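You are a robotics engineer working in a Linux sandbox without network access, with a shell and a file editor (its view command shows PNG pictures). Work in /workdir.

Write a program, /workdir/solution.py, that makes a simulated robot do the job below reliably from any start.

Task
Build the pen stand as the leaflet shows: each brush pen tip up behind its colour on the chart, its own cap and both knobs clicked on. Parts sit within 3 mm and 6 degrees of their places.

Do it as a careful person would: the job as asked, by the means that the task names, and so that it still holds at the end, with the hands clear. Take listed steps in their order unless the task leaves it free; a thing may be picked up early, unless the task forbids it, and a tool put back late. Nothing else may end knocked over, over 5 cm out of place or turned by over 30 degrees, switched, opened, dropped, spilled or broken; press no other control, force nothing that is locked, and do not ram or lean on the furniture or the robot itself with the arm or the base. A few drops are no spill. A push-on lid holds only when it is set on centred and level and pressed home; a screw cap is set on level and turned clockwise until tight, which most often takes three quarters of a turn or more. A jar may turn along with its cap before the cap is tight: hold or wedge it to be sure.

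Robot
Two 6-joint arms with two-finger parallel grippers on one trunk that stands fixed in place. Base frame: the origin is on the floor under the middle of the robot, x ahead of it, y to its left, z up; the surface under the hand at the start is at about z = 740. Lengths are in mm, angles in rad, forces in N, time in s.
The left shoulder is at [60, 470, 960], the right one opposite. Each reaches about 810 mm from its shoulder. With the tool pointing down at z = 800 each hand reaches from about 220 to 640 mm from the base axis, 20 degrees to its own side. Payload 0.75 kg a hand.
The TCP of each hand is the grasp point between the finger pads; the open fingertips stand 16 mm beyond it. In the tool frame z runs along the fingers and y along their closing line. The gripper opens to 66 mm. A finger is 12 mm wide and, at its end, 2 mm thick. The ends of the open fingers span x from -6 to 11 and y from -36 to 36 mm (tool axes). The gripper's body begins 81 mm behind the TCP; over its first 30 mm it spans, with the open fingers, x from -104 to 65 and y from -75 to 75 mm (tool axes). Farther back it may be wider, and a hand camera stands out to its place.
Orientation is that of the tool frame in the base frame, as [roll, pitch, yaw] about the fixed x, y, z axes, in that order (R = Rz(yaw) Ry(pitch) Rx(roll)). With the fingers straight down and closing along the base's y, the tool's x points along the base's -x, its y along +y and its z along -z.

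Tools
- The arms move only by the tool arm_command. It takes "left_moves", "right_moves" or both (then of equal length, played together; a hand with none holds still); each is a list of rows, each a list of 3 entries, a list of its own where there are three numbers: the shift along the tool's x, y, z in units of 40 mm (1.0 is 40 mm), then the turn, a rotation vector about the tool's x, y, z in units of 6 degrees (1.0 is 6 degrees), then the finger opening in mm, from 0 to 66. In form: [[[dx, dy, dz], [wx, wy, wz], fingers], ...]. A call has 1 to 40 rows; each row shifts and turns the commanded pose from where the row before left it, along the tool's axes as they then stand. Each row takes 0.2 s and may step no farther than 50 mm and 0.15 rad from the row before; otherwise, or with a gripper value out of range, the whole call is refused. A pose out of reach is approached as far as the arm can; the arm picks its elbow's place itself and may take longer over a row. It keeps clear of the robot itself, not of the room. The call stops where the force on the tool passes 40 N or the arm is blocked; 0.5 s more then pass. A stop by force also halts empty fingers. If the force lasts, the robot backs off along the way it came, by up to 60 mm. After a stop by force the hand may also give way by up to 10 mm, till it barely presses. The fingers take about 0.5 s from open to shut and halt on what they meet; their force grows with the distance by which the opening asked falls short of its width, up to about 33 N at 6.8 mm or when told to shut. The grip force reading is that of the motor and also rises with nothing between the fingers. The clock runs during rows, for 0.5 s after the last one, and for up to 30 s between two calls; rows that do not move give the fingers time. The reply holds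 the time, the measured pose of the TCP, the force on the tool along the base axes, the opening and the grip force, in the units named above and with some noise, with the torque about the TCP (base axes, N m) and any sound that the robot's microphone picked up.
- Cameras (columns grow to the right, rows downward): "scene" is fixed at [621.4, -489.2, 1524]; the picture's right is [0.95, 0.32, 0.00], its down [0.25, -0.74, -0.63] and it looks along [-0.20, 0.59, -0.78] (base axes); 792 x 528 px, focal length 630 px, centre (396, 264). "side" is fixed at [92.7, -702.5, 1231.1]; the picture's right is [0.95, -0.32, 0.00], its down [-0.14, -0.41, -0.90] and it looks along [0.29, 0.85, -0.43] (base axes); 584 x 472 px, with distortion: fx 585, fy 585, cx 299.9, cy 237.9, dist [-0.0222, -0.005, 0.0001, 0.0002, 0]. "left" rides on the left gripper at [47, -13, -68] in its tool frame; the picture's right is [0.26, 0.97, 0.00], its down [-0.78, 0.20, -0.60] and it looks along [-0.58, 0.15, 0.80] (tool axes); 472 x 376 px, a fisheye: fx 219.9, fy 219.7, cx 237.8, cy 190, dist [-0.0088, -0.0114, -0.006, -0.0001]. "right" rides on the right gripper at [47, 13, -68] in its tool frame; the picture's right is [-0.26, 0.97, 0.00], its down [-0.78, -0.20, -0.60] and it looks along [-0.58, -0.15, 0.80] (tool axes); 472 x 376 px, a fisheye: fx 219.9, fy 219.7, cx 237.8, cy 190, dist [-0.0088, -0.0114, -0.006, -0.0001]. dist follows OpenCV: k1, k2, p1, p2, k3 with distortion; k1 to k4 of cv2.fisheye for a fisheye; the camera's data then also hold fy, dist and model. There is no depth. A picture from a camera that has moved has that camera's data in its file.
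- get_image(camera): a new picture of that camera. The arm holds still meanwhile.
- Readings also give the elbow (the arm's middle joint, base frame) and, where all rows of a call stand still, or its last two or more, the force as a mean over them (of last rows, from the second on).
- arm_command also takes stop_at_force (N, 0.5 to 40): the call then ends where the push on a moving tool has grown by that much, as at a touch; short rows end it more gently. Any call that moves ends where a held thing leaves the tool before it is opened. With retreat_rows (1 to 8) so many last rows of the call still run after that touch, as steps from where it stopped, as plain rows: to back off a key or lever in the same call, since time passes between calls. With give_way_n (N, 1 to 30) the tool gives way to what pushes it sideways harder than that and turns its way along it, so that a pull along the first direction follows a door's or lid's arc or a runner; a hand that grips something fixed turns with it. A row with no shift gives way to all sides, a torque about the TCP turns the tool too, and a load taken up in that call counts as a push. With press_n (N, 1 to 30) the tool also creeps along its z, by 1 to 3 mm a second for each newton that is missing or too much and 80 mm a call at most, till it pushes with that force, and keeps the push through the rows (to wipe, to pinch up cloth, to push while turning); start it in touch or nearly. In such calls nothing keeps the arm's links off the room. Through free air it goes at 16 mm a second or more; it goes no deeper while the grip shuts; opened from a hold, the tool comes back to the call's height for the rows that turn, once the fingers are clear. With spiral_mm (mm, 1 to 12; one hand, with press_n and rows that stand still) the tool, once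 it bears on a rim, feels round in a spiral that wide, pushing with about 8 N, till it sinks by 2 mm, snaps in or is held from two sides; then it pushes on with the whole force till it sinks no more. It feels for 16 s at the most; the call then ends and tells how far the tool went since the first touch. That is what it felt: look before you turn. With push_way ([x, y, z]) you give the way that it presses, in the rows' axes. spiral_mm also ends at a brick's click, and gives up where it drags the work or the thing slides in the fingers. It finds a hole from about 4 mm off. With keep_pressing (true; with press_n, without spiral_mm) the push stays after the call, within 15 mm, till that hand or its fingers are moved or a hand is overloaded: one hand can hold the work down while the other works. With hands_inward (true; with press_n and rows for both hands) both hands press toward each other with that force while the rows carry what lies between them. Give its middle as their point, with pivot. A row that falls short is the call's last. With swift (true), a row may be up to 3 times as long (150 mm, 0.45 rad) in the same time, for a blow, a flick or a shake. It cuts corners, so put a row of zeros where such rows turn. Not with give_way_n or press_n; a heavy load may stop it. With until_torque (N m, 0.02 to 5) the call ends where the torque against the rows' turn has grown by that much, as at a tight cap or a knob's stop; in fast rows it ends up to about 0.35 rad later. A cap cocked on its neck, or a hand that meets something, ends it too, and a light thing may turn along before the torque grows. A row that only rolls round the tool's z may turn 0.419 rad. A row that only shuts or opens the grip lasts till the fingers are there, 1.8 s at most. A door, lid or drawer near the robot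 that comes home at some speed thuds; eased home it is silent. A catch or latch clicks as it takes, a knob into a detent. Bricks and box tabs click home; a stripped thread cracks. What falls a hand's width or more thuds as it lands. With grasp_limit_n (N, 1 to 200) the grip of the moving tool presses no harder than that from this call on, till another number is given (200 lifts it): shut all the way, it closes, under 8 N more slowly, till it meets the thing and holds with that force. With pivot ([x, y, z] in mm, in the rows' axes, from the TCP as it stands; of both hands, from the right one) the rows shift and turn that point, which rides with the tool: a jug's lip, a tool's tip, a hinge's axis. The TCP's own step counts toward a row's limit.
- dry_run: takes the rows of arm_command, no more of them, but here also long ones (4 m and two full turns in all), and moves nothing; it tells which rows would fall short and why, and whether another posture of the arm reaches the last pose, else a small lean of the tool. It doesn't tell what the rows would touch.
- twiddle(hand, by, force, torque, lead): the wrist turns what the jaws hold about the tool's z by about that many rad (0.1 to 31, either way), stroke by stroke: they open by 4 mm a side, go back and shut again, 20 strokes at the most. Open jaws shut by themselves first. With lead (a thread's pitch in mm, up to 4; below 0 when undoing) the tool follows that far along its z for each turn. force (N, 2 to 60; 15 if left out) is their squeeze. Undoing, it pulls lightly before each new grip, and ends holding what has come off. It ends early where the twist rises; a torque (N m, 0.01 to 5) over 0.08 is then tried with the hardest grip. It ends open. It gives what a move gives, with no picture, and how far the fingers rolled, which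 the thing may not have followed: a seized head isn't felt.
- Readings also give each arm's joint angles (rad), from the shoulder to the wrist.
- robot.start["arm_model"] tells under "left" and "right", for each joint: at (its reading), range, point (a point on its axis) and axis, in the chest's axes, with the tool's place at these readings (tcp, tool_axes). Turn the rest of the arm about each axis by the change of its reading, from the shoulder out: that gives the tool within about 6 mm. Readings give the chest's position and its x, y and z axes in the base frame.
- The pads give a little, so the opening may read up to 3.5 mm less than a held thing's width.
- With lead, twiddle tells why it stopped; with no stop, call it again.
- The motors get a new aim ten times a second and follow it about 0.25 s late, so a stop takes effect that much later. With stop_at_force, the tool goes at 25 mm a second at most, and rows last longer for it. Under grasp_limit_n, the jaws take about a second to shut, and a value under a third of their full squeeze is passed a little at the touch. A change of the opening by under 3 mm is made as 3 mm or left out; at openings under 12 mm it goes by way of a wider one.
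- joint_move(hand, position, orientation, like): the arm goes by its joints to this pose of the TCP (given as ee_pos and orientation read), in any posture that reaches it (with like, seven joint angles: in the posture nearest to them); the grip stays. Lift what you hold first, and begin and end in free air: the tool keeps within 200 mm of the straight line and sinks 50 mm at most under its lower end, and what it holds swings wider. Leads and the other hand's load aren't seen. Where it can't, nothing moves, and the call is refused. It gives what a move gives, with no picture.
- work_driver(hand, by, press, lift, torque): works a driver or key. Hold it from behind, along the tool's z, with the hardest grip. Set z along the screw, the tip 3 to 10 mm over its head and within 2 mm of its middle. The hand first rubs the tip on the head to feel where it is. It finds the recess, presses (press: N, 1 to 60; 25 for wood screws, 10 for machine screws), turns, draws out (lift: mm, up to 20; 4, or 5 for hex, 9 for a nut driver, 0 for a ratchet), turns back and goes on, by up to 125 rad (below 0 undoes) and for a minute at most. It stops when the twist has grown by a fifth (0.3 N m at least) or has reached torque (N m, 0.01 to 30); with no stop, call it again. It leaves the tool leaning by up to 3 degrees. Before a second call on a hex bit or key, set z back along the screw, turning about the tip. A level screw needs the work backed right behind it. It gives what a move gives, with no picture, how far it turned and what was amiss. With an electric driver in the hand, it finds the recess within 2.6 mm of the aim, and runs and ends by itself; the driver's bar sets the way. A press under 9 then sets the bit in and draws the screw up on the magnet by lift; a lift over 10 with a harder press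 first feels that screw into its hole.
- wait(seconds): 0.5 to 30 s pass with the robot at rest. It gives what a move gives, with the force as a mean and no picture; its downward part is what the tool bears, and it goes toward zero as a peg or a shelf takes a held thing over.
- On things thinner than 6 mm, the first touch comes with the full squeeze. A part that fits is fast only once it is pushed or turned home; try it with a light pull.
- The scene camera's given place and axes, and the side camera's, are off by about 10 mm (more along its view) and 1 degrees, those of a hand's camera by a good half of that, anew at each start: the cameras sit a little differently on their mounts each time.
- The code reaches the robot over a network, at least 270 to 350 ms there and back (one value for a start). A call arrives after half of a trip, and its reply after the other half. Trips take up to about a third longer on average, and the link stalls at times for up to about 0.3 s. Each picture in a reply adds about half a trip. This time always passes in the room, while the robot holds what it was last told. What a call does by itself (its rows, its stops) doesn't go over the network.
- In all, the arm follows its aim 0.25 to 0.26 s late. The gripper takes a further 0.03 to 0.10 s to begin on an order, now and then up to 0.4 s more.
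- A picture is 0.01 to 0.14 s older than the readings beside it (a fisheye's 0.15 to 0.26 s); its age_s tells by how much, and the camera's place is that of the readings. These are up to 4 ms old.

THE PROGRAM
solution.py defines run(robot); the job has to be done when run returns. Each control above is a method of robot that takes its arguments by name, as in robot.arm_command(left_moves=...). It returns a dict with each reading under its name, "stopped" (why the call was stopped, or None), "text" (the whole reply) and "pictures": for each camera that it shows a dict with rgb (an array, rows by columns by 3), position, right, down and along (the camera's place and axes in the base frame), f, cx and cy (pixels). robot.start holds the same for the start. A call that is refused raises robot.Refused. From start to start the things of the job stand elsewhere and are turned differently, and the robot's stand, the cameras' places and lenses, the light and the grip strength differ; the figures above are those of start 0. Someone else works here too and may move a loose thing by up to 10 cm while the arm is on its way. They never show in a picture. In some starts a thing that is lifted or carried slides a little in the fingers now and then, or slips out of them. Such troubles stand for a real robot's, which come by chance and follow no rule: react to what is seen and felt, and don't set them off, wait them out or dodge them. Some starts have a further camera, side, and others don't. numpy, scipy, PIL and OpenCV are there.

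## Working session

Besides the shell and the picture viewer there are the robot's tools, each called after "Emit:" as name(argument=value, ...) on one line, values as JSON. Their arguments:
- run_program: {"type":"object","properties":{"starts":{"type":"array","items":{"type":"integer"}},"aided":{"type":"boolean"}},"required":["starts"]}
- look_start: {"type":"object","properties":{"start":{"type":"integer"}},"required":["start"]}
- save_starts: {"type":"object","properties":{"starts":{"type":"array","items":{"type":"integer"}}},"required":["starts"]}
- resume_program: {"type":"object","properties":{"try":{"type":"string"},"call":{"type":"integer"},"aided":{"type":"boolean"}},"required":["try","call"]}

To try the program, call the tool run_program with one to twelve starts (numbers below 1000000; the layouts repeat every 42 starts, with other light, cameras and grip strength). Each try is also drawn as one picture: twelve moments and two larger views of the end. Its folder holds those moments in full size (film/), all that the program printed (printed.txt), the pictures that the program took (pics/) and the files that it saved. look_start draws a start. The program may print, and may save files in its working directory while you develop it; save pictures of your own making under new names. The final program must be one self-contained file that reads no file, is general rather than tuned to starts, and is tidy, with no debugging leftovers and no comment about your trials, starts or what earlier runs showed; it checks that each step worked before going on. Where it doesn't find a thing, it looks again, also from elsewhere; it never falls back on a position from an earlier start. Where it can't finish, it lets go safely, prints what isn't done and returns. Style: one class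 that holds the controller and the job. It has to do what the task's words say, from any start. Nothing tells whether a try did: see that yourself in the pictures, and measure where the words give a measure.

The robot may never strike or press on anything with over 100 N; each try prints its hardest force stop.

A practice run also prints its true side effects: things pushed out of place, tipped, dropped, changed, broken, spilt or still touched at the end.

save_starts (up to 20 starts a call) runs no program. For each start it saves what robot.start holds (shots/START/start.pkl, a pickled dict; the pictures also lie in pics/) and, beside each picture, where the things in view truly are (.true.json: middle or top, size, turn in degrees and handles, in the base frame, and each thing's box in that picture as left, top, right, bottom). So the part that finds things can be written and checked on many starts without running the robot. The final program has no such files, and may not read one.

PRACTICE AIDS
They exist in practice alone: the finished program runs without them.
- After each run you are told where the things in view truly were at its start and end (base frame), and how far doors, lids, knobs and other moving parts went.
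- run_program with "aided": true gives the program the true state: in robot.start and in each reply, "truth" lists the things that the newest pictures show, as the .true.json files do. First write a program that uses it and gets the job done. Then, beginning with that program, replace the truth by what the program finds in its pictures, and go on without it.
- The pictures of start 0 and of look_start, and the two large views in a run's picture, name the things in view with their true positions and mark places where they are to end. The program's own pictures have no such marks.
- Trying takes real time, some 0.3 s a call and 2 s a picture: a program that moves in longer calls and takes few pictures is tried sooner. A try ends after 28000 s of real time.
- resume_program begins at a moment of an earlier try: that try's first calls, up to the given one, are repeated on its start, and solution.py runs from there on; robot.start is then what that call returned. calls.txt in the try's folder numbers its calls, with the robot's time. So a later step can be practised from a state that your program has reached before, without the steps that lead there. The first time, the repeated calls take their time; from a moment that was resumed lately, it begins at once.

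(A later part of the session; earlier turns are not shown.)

```bash
cd /workdir; cat src/c_pictures.py src/d_filter.py
```

```text
# ---------------------------------------------------------------- pictures

def project(view, points):
    """Pixels of points given in the axes of a fisheye camera."""
    lens = view.lens
    x, y, z = np.moveaxis(points, -1, 0)
    radius = np.hypot(x, y) + 1e-9
    angle = np.minimum(np.arctan2(radius, z), 1.35)
    scale = angle * np.polyval([*lens["dist"][::-1], 1], angle * angle) / radius
    return np.stack([lens["cx"] + lens["f"] * x * scale,
                     lens["cy"] + lens["fy"] * y * scale], -1)


def framed(view, pixels):
    """Which pixels lie well within the picture and its circle."""
    height, width = view.rgb.shape[:2]
    u, v = pixels[..., 0], pixels[..., 1]
    return ((u > 4) & (u < width - 5) & (v > 4) & (v < height - 5)
            & (np.hypot(u - view.lens["cx"], v - view.lens["cy"]) < 225))


def sample(image, pixels, how=cv2.INTER_LINEAR):
    pixels = np.float32(pixels)
    return cv2.remap(image, pixels[..., 0], pixels[..., 1], how)


def imaged(view, edges, pose):
    """Edge samples in the picture: pixels, outward normals, and how pixels follow a motion."""
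    pixels = project(view, apply(pose, edges.points))
    slopes = np.stack([project(view, apply(pose, edges.points + step)) - pixels
                       for step in 0.01 * np.eye(3)], -1) / 0.01
    along = unit(np.einsum("nij,nj->ni", slopes, edges.tangents))
    normals = along[:, ::-1] * (1, -1)
    normals *= np.sign(np.einsum("ni,nij,nj->n", normals, slopes, edges.outward))[:, None]
    return pixels, normals, np.concatenate([slopes, np.cross(edges.points[:, None], slopes)], 2)


def edge_offsets(view, pixels, normals, materials, reach):
    """How far out each edge truly lies, and how strong it is there."""
    steps = np.arange(-reach - 1, reach + 1.1, 0.5)
    across = pixels[:, None] + normals[:, None] * steps[:, None]
    along = (normals[:, ::-1] * (1, -1))[:, None]
    colours = sum(sample(view.rgb, across + d * along, cv2.INTER_CUBIC) for d in (-0.8, 0, 0.8))
    change = (colours[:, :-2] - colours[:, 2:]) / 3
    drop = np.einsum("nsc,nc->ns", change, [TINT[material] for material in materials])
    either = ~np.isin(materials, BY_TINT_ALONE)
    drop[either] = np.maximum(drop, 0.3 * norm(change, axis=2))[either]
    before, here, after = drop[:, :-2], drop[:, 1:-1], drop[:, 2:]
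    steps = steps[2:-2]
    peaks = here * ((here >= before) & (here >= after))
    best = np.arange(len(pixels)), np.argmax(peaks * np.exp(-(steps / reach) ** 2), 1)
    bend = np.minimum(before[best] - 2 * here[best] + after[best], -1e-6)
    between_steps = np.clip((before[best] - after[best]) / (2 * bend), -1, 1)
    return steps[best[1]] + 0.5 * between_steps, peaks[best]


def slope_map(view, material, blur):
    """The way in which a material's tint drops at each pixel, about 1 long at an edge."""
    if (material, blur) not in view.maps:
        level = cv2.GaussianBlur(view.rgb @ np.float32(TINT[material]), (0, 0), blur)
        slope = -np.dstack([cv2.Sobel(level, -1, 1, 0), cv2.Sobel(level, -1, 0, 1)]) / 8
        view.maps[material, blur] = slope / (norm(slope, axis=2, keepdims=True) + 12 / blur)
    return view.maps[material, blur]


RANDOM = np.random.default_rng(0)


def rough_fit(view, edges, pose, cov):
    """The likely motion that lays the edges on the picture, by ever narrower random search."""
    pixels, normals, slopes = imaged(view, edges, pose)
    root = np.linalg.cholesky(cov)
    _, sizes, ways = np.linalg.svd((slopes @ root).reshape(-1, 6), full_matrices=False)
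    sizes /= np.sqrt(len(pixels))
    if sizes[0] < 1.2:
        return np.zeros(6)
    root = root @ ways.T
    chosen = np.linspace(0, len(pixels) - 1, min(len(pixels), 110)).astype(int)
    count = int(np.clip(150 * np.prod(np.maximum(sizes / 1.5, 1)), 400, 15000))
    guesses = 1.3 * RANDOM.standard_normal((count, 6))
    for blur, scatter in ((2.5, 2.5), (2.5, 1.5), (1.2, 0.8), (1.2, 0.0)):
        steps = guesses @ root.T
        turns = Rotation.from_rotvec(steps[:, 3:]).as_matrix()
        moved = edges.points[chosen] @ turns.transpose(0, 2, 1) + steps[:, None, :3]
        at = project(view, np.float32(apply(pose, moved)))
        score = -0.006 * (guesses ** 2).sum(1)
        for material in set(edges.materials[chosen]):
            mine = edges.materials[chosen] == material
            found, shade = ((sample(slope_map(view, tint, blur), at[:, mine])
                             * normals[chosen[mine]]).sum(2) for tint in (material, "dark"))
            if material not in BY_TINT_ALONE:
                found = np.maximum(found, 0.6 * abs(shade))
            score += found.sum(1) / len(chosen)
        best = guesses[np.argsort(-score)[:12]]
        noise = np.minimum(0.5, scatter / sizes) * RANDOM.standard_normal((40, 12, 6))
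        guesses = np.r_[best, (best + noise).reshape(-1, 6)]
    return root @ best[0]


# Besides its motion, the fit of a thing allows for a small slip of the picture and for bloom.
SLIP_AND_BLOOM = np.diag(1 / np.array([0.15, 0.15, 0.35]) ** 2)
EDGE_NOISE = 0.5


def design_matrix(normals, slopes):
    return np.c_[np.einsum("ni,nij->nj", normals, slopes), normals, np.ones(len(normals))]


def information(design, weights):
    """What edges of these weights tell about the motion alone."""
    data = design.T @ (design * weights[:, None]) / EDGE_NOISE ** 2
    return data[:6, :6] - data[:6, 6:] @ inv(data[6:, 6:] + SLIP_AND_BLOOM) @ data[6:, :6]


def fine_fit(view, edges, pose, cov, step):
    """Refines a motion. Also gives its information matrix and the share of edges found."""
    prior = block_diag(inv(cov), SLIP_AND_BLOOM) * EDGE_NOISE ** 2
    for reach in (4, 3, 2, 2):
        pixels, normals, slopes = imaged(view, edges, pose @ motion(step))
        offsets, strength = edge_offsets(view, pixels, normals, edges.materials, reach)
        design, change = design_matrix(normals, slopes), np.zeros(9)
        for scale in (reach / 2, reach / 3, reach / 4):
            weights = (np.clip((strength - 3) / 10, 0, 1)
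                       / (1 + ((offsets - design @ change) / scale) ** 2))
            change = np.linalg.solve(design.T @ (design * weights[:, None]) + prior,
                                     design.T @ (weights * offsets) - prior[:, :6] @ step)
        step = step + change[:6]
    change[6:] = np.clip(change[6:], -0.8, 0.8)
    found = (strength > 4) & (abs(offsets - design @ change) < 0.9)
    sides = sample(view.rgb, pixels[:, None] + normals[:, None] * np.array([[-2], [2]]))
    burnt = ~found & (sides[..., :2].min((1, 2)) > 235)
    share = np.average(found, weights=edges.worth * (1 - 0.9 * burnt))
    return step, information(design, weights), share


def within(values, low, high, fringe):
    """1 from low to high, fading to 0 over a fringe."""
    return np.clip(1 + np.minimum(values - low, high - values) / fringe, 0, 1)


def likeness(view, material):
    """How much each pixel looks like a material, from 0 to 1."""
    if material not in view.maps:
        red, green, blue = rgb = np.moveaxis(view.rgb / view.cast, 2, 0)
        value = rgb.max(0)
        saturation = (value - rgb.min(0)) / (value + 15)
        if material == "cream":
            like = np.minimum((red + green) / 2 / np.percentile(value, 95), 1)
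        elif material == "black":
            like = within(value / view.brightness, 0, 0.55, 0.25) * within(saturation, 0, 0.15, 0.1)
        else:
            hue = np.degrees(np.arctan2(0.866 * (green - blue), red - (green + blue) / 2))
            plain, burnt = (within((hue - low + 90) % 360 - 90, 0, high - low, 7)
                            * within(saturation, palest, fullest, 0.1)
                            for low, high, palest, fullest in HUES[material])
            like = np.where(view.rgb.max(2) > 243, 0.8 * burnt, plain)
        view.maps[material] = np.float32(like)
    return view.maps[material]


# ---------------------------------------------------------------- the robot and its job

JOINT_ERROR = radians([1.2, 0.6, 0.6, 3.0, 2.0, 3.0])
MOUNT_ERROR = spread((4.5, 4.5, 8), 0.6)
WOBBLE = spread(0.5, 0.15)
MODEL_ERROR = spread(0.06, 0.05)

# The part of the table that is searched.
CELL = 3.0
GRID = np.stack(np.meshgrid(np.arange(180, 820, CELL), np.arange(-560, 520, CELL), 0.0,
                            indexing="ij"), -1)[:, :, 0]


class PenStand:
    """The controller of both arms, and the job."""

    def __init__(self, robot):
        self.robot = robot
        self.cov = np.zeros((0, 0))
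        self.nodes = []
        self.arms = {hand: self.new_arm(hand) for hand in HANDS}
        self.foot = self.new_node("foot", FOOT)
        self.pillars = [self.new_node("pillar", PILLAR) for _ in PILLAR_X]
        self.deck = self.new_node("deck", DECK)
        self.knobs = [self.new_node("knob", KNOB) for _ in PILLAR_X]
        self.chart = self.new_node("chart", CHART)
        self.pens = [self.new_node(colour + " pen", PEN[colour]) for colour in COLOURS]
        self.caps = [self.new_node(colour + " cap", CAP[colour]) for colour in COLOURS]
        self.parts = [node for node in self.nodes if node.shape]
        self.furniture = [(solid(block(150, 900, -900, 900, TABLE, TABLE + 75), pitch=300),
                           np.eye(4))]
        self.lenses = {hand: robot.start["pictures"][hand] for hand in HANDS}
        self.reading, self.clicked = robot.start, False
        self.adopt(robot.start)

    # ------------------------------------------------------------ what is where

    def new_node(self, name, shape=None, parent=None, local=None, error=np.zeros(6)):
        """Adds six states to the filter: the pose of a thing in its parent's frame."""
        node = Record(name=name, shape=shape, parent=parent, local=local,
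                      at=slice(len(self.cov), len(self.cov) + 6))
        self.cov = block_diag(self.cov, np.diag(error ** 2))
        self.nodes.append(node)
        return node

    def new_arm(self, hand):
        start, picture = self.robot.start, self.robot.start["pictures"][hand]
        axes = np.array([picture[way] for way in ("right", "down", "along")]).T
        camera = frame(Rotation.from_matrix(axes).as_matrix(), picture["position"])
        q = self.read_joints(start, hand)
        mount = inv(forward(hand, q)) @ camera
        joints = self.new_node("joints", error=JOINT_ERROR)
        tool = self.new_node("tool", None, hand, np.eye(4), WOBBLE)
        return Record(
            q=q, width=OPEN, opening=OPEN, offsets=np.zeros(6), joints=joints,
            tool=tool, camera=self.new_node("camera", None, tool, mount, MOUNT_ERROR),
            aim=q - play(hand, q).mean(0), more_play=np.zeros((2, 6)), holds=None, grip=None,
            adrift=False)

    @staticmethod
    def read_joints(reading, hand):
        """The six joint angles, steadied by the finer reading of the tool's pose."""
        axes = Rotation.from_euler("xyz", reading[hand + "_orientation"]).as_matrix()
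        read = frame(axes, reading[hand + "_ee_pos"])
        q = np.delete(reading[hand + "_joint angles"], 2)
        slopes, stiffness = jacobian(hand, q), np.diag(1 / spread(0.1, 0.03) ** 2)
        return q + np.linalg.solve(slopes.T @ stiffness @ slopes + np.eye(6) / 0.001 ** 2,
                                   slopes.T @ stiffness @ between(forward(hand, q), read))

    def adopt(self, reading):
        for hand, arm in self.arms.items():
            arm.width = reading[hand + "_gripper_width"]
            self.suppose(hand, self.read_joints(reading, hand))

    def suppose(self, hand, q):
        """Takes an arm to stand at these readings. Its wobble fades as it moves."""
        arm = self.arms[hand]
        moved, arm.q = abs(q - arm.q).max(), q
        if moved > 0.0015:
            kept, at = 0.9 * np.exp(-moved / 0.6), arm.tool.at
            arm.tool.local = motion(kept * between(np.eye(4), arm.tool.local))
            self.cov[at] *= kept
            self.cov[:, at] *= kept
            self.loosen(arm.tool, np.sqrt(1 - kept ** 2) * WOBBLE)

    def pose(self, node):
        if node.parent is None:
            return node.local
        if node.parent in HANDS:
            arm = self.arms[node.parent]
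            return forward(node.parent, arm.q + arm.offsets) @ node.local
        return self.pose(node.parent) @ node.local

    def sensitivity(self, node):
        """How a node's pose follows the states of the filter."""
        rows = np.zeros((6, len(self.cov)))
        if node.parent in HANDS:
            arm = self.arms[node.parent]
            rows[:, arm.joints.at] = jacobian(node.parent, arm.q + arm.offsets)
        elif node.parent:
            rows = adjoint(inv(node.local)) @ self.sensitivity(node.parent)
        rows[:, node.at] += np.eye(6)
        return rows

    def relation(self, base, node):
        """A node's pose in another's frame, and how that follows the states."""
        pose = inv(self.pose(base)) @ self.pose(node)
        return pose, self.sensitivity(node) - adjoint(inv(pose)) @ self.sensitivity(base)

    def loosen(self, node, error):
        self.cov[node.at, node.at] += np.diag(error ** 2)

    def assume(self, node, parent, local, error):
        """Forgets what was known of a node and starts from a new guess."""
        node.parent, node.local = parent, local
        self.cov[node.at] = self.cov[:, node.at] = 0
        self.loosen(node, error)

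    def correct(self, change):
        for arm in self.arms.values():
            arm.offsets = arm.offsets + change[arm.joints.at]
        for node in self.nodes:
            if node.local is not None:
                node.local = node.local @ motion(change[node.at])

    def narrow(self, rows, told):
        """Lessens the uncertainty by the information that a picture told about a pose."""
        shared = rows @ self.cov
        cov = shared @ rows.T + np.diag(MODEL_ERROR ** 2)
        self.cov = self.cov - shared.T @ np.linalg.solve(np.eye(6) + told @ cov, told) @ shared
        self.cov = (self.cov + self.cov.T) / 2

    def belief(self):
        return (self.cov.copy(), [(node.parent, node.local) for node in self.nodes],
                [(arm.offsets, arm.q) for arm in self.arms.values()])

    def believe(self, belief):
        self.cov = belief[0].copy()
        for node, (parent, local) in zip(self.nodes, belief[1]):
            node.parent, node.local = parent, local
        for arm, (offsets, q) in zip(self.arms.values(), belief[2]):
            arm.offsets, arm.q = offsets, q

    def solids(self, but=(), seen_by=None):
        """The hands and all known parts as (solid, pose) pairs."""
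        things = [(arm.tool, gripper(round(arm.width + 1.4 * bool(arm.holds)), hand != seen_by))
                  for hand, arm in self.arms.items()]
        things += [(part, part.shape.solid) for part in self.parts if part.local is not None]
        return [(body, self.pose(node)) for node, body in things if node not in but]

    # ------------------------------------------------------------ seeing

    def take_view(self, hand):
        picture = self.robot.get_image(camera=hand)["pictures"][hand]
        return self.new_view(hand, picture, self.reading)

    def new_view(self, hand, picture, reading):
        rgb = cv2.GaussianBlur(np.float32(picture["rgb"]), (0, 0), 0.6)
        return Record(hand=hand, rgb=rgb, lens=picture, reading=reading, maps={},
                      pose=self.pose(self.arms[hand].camera))

    def prepare(self, view):
        """Readies a view for a search: where hands do not block it, and the table's colour."""
        self.adopt(view.reading)
        view.pose = self.pose(self.arms[view.hand].camera)
        height, width = view.rgb.shape[:2]
        pixels = np.dstack(np.meshgrid(np.arange(0, width, 4), np.arange(0, height, 4))) + 1.5
        flat = (pixels - (view.lens["cx"], view.lens["cy"])) / view.lens["f"]
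        angle = norm(flat, axis=2, keepdims=True)
        rays = np.dstack([unit(flat) * np.sin(angle), np.cos(angle)]).reshape(-1, 3)
        hands = gather(self.solids(self.parts, view.hand))
        blocked = hidden(view.pose[:3, 3], apply(view.pose, 400 * rays), hands)
        free = np.float32(framed(view, pixels) & ~blocked.reshape(angle.shape[:2]))
        free = cv2.erode(free, np.ones((3, 3)))
        downward = (rays @ view.pose[2, :3] < -0.7).reshape(free.shape)
        table = np.median(view.rgb[1::4, 1::4][(free > 0) & downward], axis=0)
        view.brightness, view.cast = table.mean(), table / table.mean()
        view.free, view.maps = cv2.resize(free, (width, height)), {}

    def outline(self, view, node, pose):
        """The edges of a node, at a pose in the camera's frame, that the picture can show."""
        eye = inv(pose)[:3, 3]
        arm = self.arms[view.hand]
        groups = node.shape.edges(eye) if node.shape else finger_edges(arm.width)
        if not groups:
            return None
        points, tangents, outward = (np.vstack([g[k] for g in groups]) for k in range(3))
        materials = np.concatenate([[g[3]] * len(g[0]) for g in groups])
        aside = np.cross(tangents, points - eye)
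        keep = framed(view, project(view, apply(pose, points)))
        keep &= norm(aside, axis=1) > 0.15 * norm(points - eye, axis=1)
        aside = unit(aside) * np.sign((aside * outward).sum(1, keepdims=True))
        aside *= 2.2 * norm(points - eye, axis=1, keepdims=True) / view.lens["f"]
        if node.shape and node.shape.round:
            keep &= ~hidden(eye, points + aside, gather([(node.shape.solid, np.eye(4))]))
        others, world = gather(self.solids([node], view.hand)), self.pose(arm.camera) @ pose
        for side in (aside, -aside):
            keep[keep] &= ~hidden(apply(world, eye), apply(world, (points + side)[keep]), others)
        if keep.sum() < 10:
            return None
        return Record(points=points[keep], tangents=tangents[keep], outward=outward[keep],
                      materials=materials[keep], worth=1 - 0.8 * (materials[keep] == "white"))

    def match(self, view, node, enough=0.55):
        """Fits a node to a picture and, if it fits, learns from that.

        Gives the share of its edges that were found, or None if it is out of sight.
        """
        camera, before = self.arms[view.hand].camera, self.belief()
        for last in (False, True):
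            pose, rows = self.relation(camera, node)
            cov = rows @ self.cov @ rows.T + np.diag(MODEL_ERROR ** 2)
            edges, fits = self.outline(view, node, pose), []
            guesses = [rough_fit(view, edges, pose, cov) if edges and not last else np.zeros(6)]
            if node in (self.foot, self.deck) and cov[0, 0] > 4 ** 2 and not last:
                # A row of holes also fits when it is one hole off.
                guesses += [guesses[0] + (pitch, 0, 0, 0, 0, 0) for pitch in (-32, 32)]
            for step in guesses:
                if step.any():
                    edges = self.outline(view, node, pose @ motion(step))
                if edges:
                    fits.append(fine_fit(view, edges, pose, cov, step))
            if not fits:
                self.believe(before)
                return None
            step, told, share = max(fits, key=lambda fit: fit[2])
            pull = np.linalg.solve(cov, step)
            if share < enough or step @ pull > 40:
                self.believe(before)
                return min(share, enough - 0.01)
            self.correct(self.cov @ rows.T @ pull)
            if (abs(step) < spread(3, 1.5)).all():
                break
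        self.narrow(rows, told)
        return share
```

```bash
cd /workdir; cat src/e_motion.py src/f_find.py
```

```text
    # ------------------------------------------------------------ moving

    def order(self, hand, aims, pace=35.0, **options):
        """Leads the motors' aim through joint angles. Gives why it stopped, if it did."""
        arm = self.arms[hand]
        rows, trail = [], [arm.aim]
        for aim in aims:
            for q in subdivided(hand, trail[-1], aim, pace):
                step = between(forward(hand, trail[-1]), forward(hand, q))
                rows.append([list(step[:3] / 40), list(np.degrees(step[3:]) / 6), arm.opening])
                trail.append(q)
        for first in range(0, len(rows), 40):
            self.reading = self.robot.arm_command(**{hand + "_moves": rows[first:first + 40]},
                                                  **options)
            self.adopt(self.reading)
            self.clicked |= "click" in self.reading["text"]
            if self.reading["stopped"] or "press_n" in options:
                arm.aim, arm.more_play = arm.q, 0.5 * arm.more_play
                return self.reading["stopped"]
        arm.aim = trail[-1]
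        return None

    def aims(self, hand, path):
        """Aims past each of these true joint angles by what sag and friction take.

        Also gives the way that each joint turns last.
        """
        arm = self.arms[hand]
        q, aims, way = arm.q, [], np.zeros(6)
        for goal in path:
            change, q = goal - arm.offsets - q, goal - arm.offsets
            way = np.where(abs(change) > 0.0005, np.sign(change), way)
            ahead, back = play(hand, q) + arm.more_play
            aims.append(q - np.select([way > 0, way < 0], [ahead, back], (ahead + back) / 2))
        return aims, way

    def follow(self, hand, path, pace=35.0, learn=False):
        """Goes through true joint angles, and may learn from where the arm comes to rest."""
        arm = self.arms[hand]
        aims, way = self.aims(hand, path)
        stopped = self.order(hand, aims + aims[-1:], pace)
        if stopped:
            raise Trouble(f"the {hand} hand was {stopped}")
        if learn:
            gains = np.where([way > 0, way < 0], 0.45, 0.2) * abs(way)
            arm.more_play += gains * np.clip(self.posture(hand) - path[-1], -0.015, 0.015)
        else:
            arm.more_play *= 0.8 if pace > 20 else 1

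    def posture(self, hand):
        return self.arms[hand].q + self.arms[hand].offsets

    def glide(self, hand, goal, pace=10.0, learn=True):
        """Takes the tool straight to a pose."""
        tool = self.arms[hand].tool
        start, path = self.pose(tool), [self.posture(hand)]
        step = between(start, goal)
        count = int(max(abs(step / spread(pace, 3)))) + 1
        for k in range(1, count + 1):
            path.append(approach(hand, path[-1], start @ motion(step * k / count) @ inv(tool.local)))
        self.follow(hand, path[1:], 1.3 * pace + 8, learn)

    def steer(self, hand, node, goal, tolerance):
        """Brings the tool, or what it holds, to a pose. Gives whether it is within a tolerance."""
        for _ in range(5):
            if (abs(between(goal, self.pose(node))) < tolerance).all():
                return True
            self.glide(hand, goal @ self.relation(node, self.arms[hand].tool)[0], 6)
        return (abs(between(goal, self.pose(node))) < 2 * tolerance).all()

    def push(self, hand, force):
        """Presses straight down on what the tool touches, by aiming the soft joints past it."""
        arm, q = self.arms[hand], self.posture(hand)
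        torques = jacobian(hand, q)[:3].T @ forward(hand, q)[2, :3] * -force
        ahead, back = play(hand, q) + arm.more_play
        slack = arm.q - (ahead + back) / 2
        full = slack + torques / STIFFNESS + np.tanh(torques / 500) * (back - ahead) / 2
        self.order(hand, [*np.linspace(slack, full, 7), full, full])
        self.relax(hand)

    def relax(self, hand):
        """Aims the motors at where the arm is, so that it presses on nothing."""
        arm = self.arms[hand]
        self.order(hand, [arm.q - (play(hand, arm.q) + arm.more_play).mean(0)] * 2)

    def set_fingers(self, hand, opening, squeeze=200):
        arm = self.arms[hand]
        arm.opening = float(opening)
        self.order(hand, [arm.aim + 1e-5] * 4, grasp_limit_n=squeeze)

    def anchor(self, hand):
        """Gives the motors a known aim again after a search has left it adrift."""
        arm = self.arms[hand]
        tool = forward(hand, arm.q)
        arm.aim, arm.adrift = arm.q, False
        self.reading = self.robot.joint_move(
            hand=hand, position=tool[:3, 3].tolist(), like=np.insert(arm.q, 2, 0).tolist(),
            orientation=Rotation.from_matrix(tool[:3, :3]).as_euler("xyz").tolist())
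        self.adopt(self.reading)

    def surroundings(self, hand, but=()):
        """All that a hand and its load must keep off."""
        arm = self.arms[hand]
        return gather(self.solids(but=[arm.tool, arm.holds, *but]) + self.furniture)

    def moving_solid(self, hand):
        arm = self.arms[hand]
        load = [(arm.holds.shape.solid, arm.holds.local)] if arm.holds else []
        return gather([(gripper(round(max(arm.width, arm.opening))), np.eye(4))] + load)

    def raised(self, hand, q, height):
        """A posture with the tool higher up, and drawn in where the reach ends."""
        tool = shift(z=height) @ forward(hand, q)
        wrist = apply(tool, (0, 0, -WRIST_TO_TCP)) - shoulder(hand)
        flat = np.hypot(*wrist[:2])
        room = np.sqrt(max((REACH - 10) ** 2 - wrist[2] ** 2, 0))
        higher = inverse(hand, shift(*wrist[:2] * min(room / flat - 1, 0)) @ tool)
        if higher is None or abs(higher - q).max() > 1:
            return q - (0, height / 500, 0, 0, 0, 0)
        return higher

    def route(self, hand, goal):
        """A way through joint angles that keeps off everything, or None."""
        start, body, scene = self.posture(hand), self.moving_solid(hand), self.surroundings(hand)
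        ends = [forward(hand, q) for q in (start, goal)]
        near = [clearance(body, end, scene) - 1.5 for end in ends]

        @lru_cache(maxsize=None)
        def free(a, b):
            for q in subdivided(hand, np.array(a), np.array(b), 18):
                tool = forward(hand, q)
                needed = min(18, *(gap + 0.1 * norm(tool[:3, 3] - end[:3, 3])
                                   for gap, end in zip(near, ends)))
                if clearance(body, tool, scene) < needed:
                    return False
            return True

        heights = sorted(product((0, 40, 90, 160, 240), repeat=2), key=sum)
        for detour, (first, second) in product(([], [rest_posture(hand)]), heights):
            path = [start, self.raised(hand, start, first), *detour,
                    self.raised(hand, goal, second), goal]
            if all(free(tuple(a), tuple(b)) for a, b in zip(path, path[1:])):
                return [q for last, q in zip(path, path[1:]) if abs(q - last).max() > 1e-4]
        return None

    def travel(self, hand, goal):
        """Goes to a posture through free air, after the other hand has made way if need be."""
        if self.arms[hand].adrift:
            self.anchor(hand)
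        path = self.route(hand, goal)
        if path is None and abs(self.posture(OTHER[hand]) - rest_posture(OTHER[hand])).max() > 0.1:
            aside = self.route(OTHER[hand], rest_posture(OTHER[hand]))
            if aside:
                self.follow(OTHER[hand], aside)
                path = self.route(hand, goal)
        if path is None:
            raise Trouble(f"no free way for the {hand} hand")
        if path:
            self.follow(hand, path)

    def rise(self, hand, least):
        """Lifts a hand by at least so much, and till it and its load are above the racks."""
        tool = self.pose(self.arms[hand].tool)
        lowest = apply(tool, self.moving_solid(hand).cloud)[:, 2].min()
        self.glide(hand, shift(z=max(least, TABLE + 45 - lowest)) @ tool, learn=False)

    def rest(self, hand):
        if abs(self.posture(hand) - rest_posture(hand)).max() > 0.1:
            self.travel(hand, rest_posture(hand))

    # ------------------------------------------------------------ choosing where to look from

    def gaze(self, hand, point, heading, lean, roll, reach):
        """The tool's pose that has a point this far off, in the free part of the picture."""
        ahead = apply(self.arms[hand].camera.local, reach * unit(np.array([0, -0.4, 1])))
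        return shift(*point) @ pointing(heading, lean, roll) @ shift(*-ahead)

    def vantage(self, hand, point, nodes, doubt, reaches, rolls=(0,), keep_off=()):
        """The posture from which a picture of these nodes leaves the least doubt, or None."""
        arm, belief, start = self.arms[hand], self.belief(), self.posture(hand)
        body = self.moving_solid(hand)
        scene = gather([(self.surroundings(hand), np.eye(4)), *keep_off])
        view = Record(hand=hand, lens=self.lenses[hand], rgb=self.lenses[hand]["rgb"])
        toward = np.degrees(np.arctan2(*(point - shoulder(hand))[1::-1]))
        best, least = None, np.inf
        for swing, lean, roll in product(range(-90, 91, 30), (10, 30, 48, 64), rolls):
            for reach in reaches:
                tool = self.gaze(hand, point, toward + swing, lean, roll, reach)
                q = inverse(hand, tool)
                if (q is not None and apply(tool, body.cloud)[:, 2].min() > TABLE + 55
                        and clearance(body, tool, scene) > 22):
                    break
            else:
                continue
            self.suppose(hand, q - arm.offsets)
            for node in nodes:
                pose, rows = self.relation(arm.camera, node)
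                edges = self.outline(view, node, pose)
                if edges:
                    design = design_matrix(*imaged(view, edges, pose)[1:])
                    self.narrow(rows, information(design, 0.5 * edges.worth))
            cost = doubt() + 0.08 * abs(q - start).max()
            self.believe(belief)
            if cost < least:
                best, least = q, cost
        return best

    # ------------------------------------------------------------ finding things

    def overview(self, hand, x, y, reach=270):
        """A picture from high above a place on the table."""
        point = np.array([x, y, TABLE])
        heading = np.degrees(np.arctan2(*(point - shoulder(hand))[1::-1])) / 2
        for lean in range(0, 60, 8):
            q = inverse(hand, self.gaze(hand, point, heading, lean, 0, reach), REACH - 25)
            if q is not None:
                self.travel(hand, q)
                return self.take_view(hand)
        raise Trouble(f"the {hand} hand cannot look there")

    def evidence(self, views, material, height):
        """Over a grid on the table: how much the views show a material at this height."""
        total, count = np.zeros((2, *GRID.shape[:2]), np.float32)
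        for view in views:
            if ("grid", height) not in view.maps:
                pixels = project(view, np.float32(apply(inv(view.pose), GRID + (0, 0, height))))
                view.maps["grid", height] = pixels, sample(view.free, pixels)
            pixels, free = view.maps["grid", height]
            total += sample(likeness(view, material), pixels) * free
            count += free
        return total / (count + 0.3)

    def candidates(self, shape, views, count):
        """Resting poses in which a shape agrees with the colours in the views, best first."""
        levels, found = {}, []
        for rest in shape.rests:
            upright = shape.round and rest[2, 2] > 0.9
            yaws = [0] if upright else radians(np.arange(0, 360, 10 if shape.round else 3))
            scores = np.zeros((len(yaws), *GRID.shape[:2]), np.float32)
            for score, yaw in zip(scores, yaws):
                for material, weight, points in shape.spots:
                    for x, y, z in apply(turn("z", yaw) @ rest, points):
                        level = material, TABLE + 6 * max(round(z / 6), 0)
                        if level not in levels:
                            levels[level] = np.pad(self.evidence(views, *level), 60)
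                        i, j = 60 + round(x / CELL), 60 + round(y / CELL)
                        score += (weight / len(points)
                                  * levels[level][i:i + len(score), j:j + score.shape[1]])
            best = scores.max(0)
            peaks = np.argwhere((best == cv2.dilate(best, np.ones((7, 7)))) & (best > 0.08))
            found += [(best[i, j], shift(*GRID[i, j, :2], TABLE)
                       @ turn("z", yaws[scores[:, i, j].argmax()]) @ rest) for i, j in peaks]
        return sorted(found, key=lambda pair: -pair[0])[:count]

    def rematch(self, view, node, enough=0.55):
        """Fits a node to an earlier picture."""
        self.adopt(view.reading)
        share = self.match(view, node, enough)
        view.pose = self.pose(self.arms[view.hand].camera)
        return share

    def survey(self):
        """Pictures of the whole table."""
        views = []
        for hand in sorted(HANDS, key=lambda hand: abs(self.pose(self.arms[hand].tool)[1, 3])):
            self.rest(OTHER[hand])
            for x, y in ((620, 100), (470, 70), (310, 90), (310, 320), (470, 330), (620, 330)):
                views.append(self.overview(hand, x, -SIDE[hand] * y))
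        return views

    def fit_fingers(self, hand, views):
        """Places a camera by its own fingers, in the mean of its pictures, where glare fades."""
        view = self.new_view(hand, self.lenses[hand], self.reading)
        view.rgb = np.mean([view.rgb] + [v.rgb for v in views if v.hand == hand], 0)
        for enough in (0.95, 0.9, 0.85, 0.8, 0.7):
            if (self.match(view, self.arms[hand].tool, enough) or 0) >= enough:
                return

    def find_foot(self, views):
        """Looks for the foot picture by picture, as these do not agree before calibration."""
        results = []
        for view in views:
            self.prepare(view)
            before = self.belief()
            for (_, pose), flip in product(self.candidates(FOOT, [view], 2), (0, 1)):
                guess = pose @ turn("z", flip * np.pi) @ shift(y=-2 * ROW_Y * flip)
                self.assume(self.foot, None, guess, spread((14, 14, 0.5), (0.2, 0.2, 3)))
                share = self.match(view, self.foot, 0.85) or 0
                pose, _ = self.relation(self.arms[view.hand].camera, self.foot)
                edges = self.outline(view, self.foot, pose)
                if share >= 0.85 and edges and len(edges.points) > 200:
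                    results.append((share, self.belief()))
                self.believe(before)
            if results and max(share for share, _ in results) > 0.97:
                break
        if results:
            self.believe(max(results, key=lambda result: result[0])[1])
        self.adopt(self.reading)
        return bool(results)

    def calibrate(self):
        """Surveys the table, and learns the robot's errors from its fingers and from the foot."""
        views = self.survey()
        for hand in HANDS:
            self.fit_fingers(hand, views)
        unknown = self.cov.copy()
        if not self.find_foot(views[7:8] + views[1:2] + views):
            for hand, x, y in product(HANDS, (400, 540), (-100, 30, 160)):
                self.rest(OTHER[hand])
                if self.find_foot([self.overview(hand, x, y, 240)]):
                    break
            else:
                raise Trouble("the foot is not to be seen")
        for view in sorted(views, key=lambda view: norm((view.pose - self.foot.local)[:3, 3])):
            self.rematch(view, self.foot, 0.95)
        self.adopt(self.reading)
        close = []
        for hand in (views[-1].hand, views[0].hand):
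            at = self.arms[hand].joints.at
            self.rest(OTHER[hand])
            for reach in (240, 200, 170, 170):
                q = self.vantage(hand, self.pose(self.foot)[:3, 3], [self.foot],
                                 lambda: np.linalg.slogdet(self.cov[at, at])[1],
                                 (reach, reach + 60), rolls=(-70, 0, 70))
                if q is not None:
                    self.travel(hand, q)
                    close.append(self.take_view(hand))
                    self.match(close[-1], self.foot, 0.8)
        # A second pass, starting near the answer, is free of the first one's rough guesses.
        self.cov = unknown
        self.loosen(self.foot, spread((20, 20, 0.5), (0.2, 0.2, 4)))
        for view in close + views:
            self.rematch(view, self.foot, 0.8)
        for view in views:
            self.prepare(view)
        self.adopt(self.reading)
        return views

    def find(self, part, views):
        """Searches pictures for a part that lies or stands somewhere. Gives whether it is there."""
        part.parent = part.local = None
        others = gather(self.solids())
        results = []
        for score, pose in self.candidates(part.shape, views, 14):
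            middle = apply(pose, part.shape.solid.cloud.mean(0))
            if distance(middle[None], others)[0] < 2 or len(results) == 5:
                continue
            before = self.belief()
            self.assume(part, None, pose, resting_error(part.shape, pose, 3, 4))
            shares = []
            for view in sorted(views, key=lambda view: norm(view.pose[:3, 3] - middle)):
                share = self.rematch(view, part, 0.6) if len(shares) < 4 else None
                shares += [] if share is None else [share]
            agreement = sum(sorted(shares)[-3:]) / (min(len(shares), 3) + 0.2)
            results.append((agreement + score, agreement, score, self.belief()))
            self.believe(before)
        self.results = results
        results = [result for result in results if result[1] > 0.55]
        if results:
            self.believe(max(results, key=lambda result: result[0])[-1])
        self.adopt(self.reading)
        return bool(results)
```

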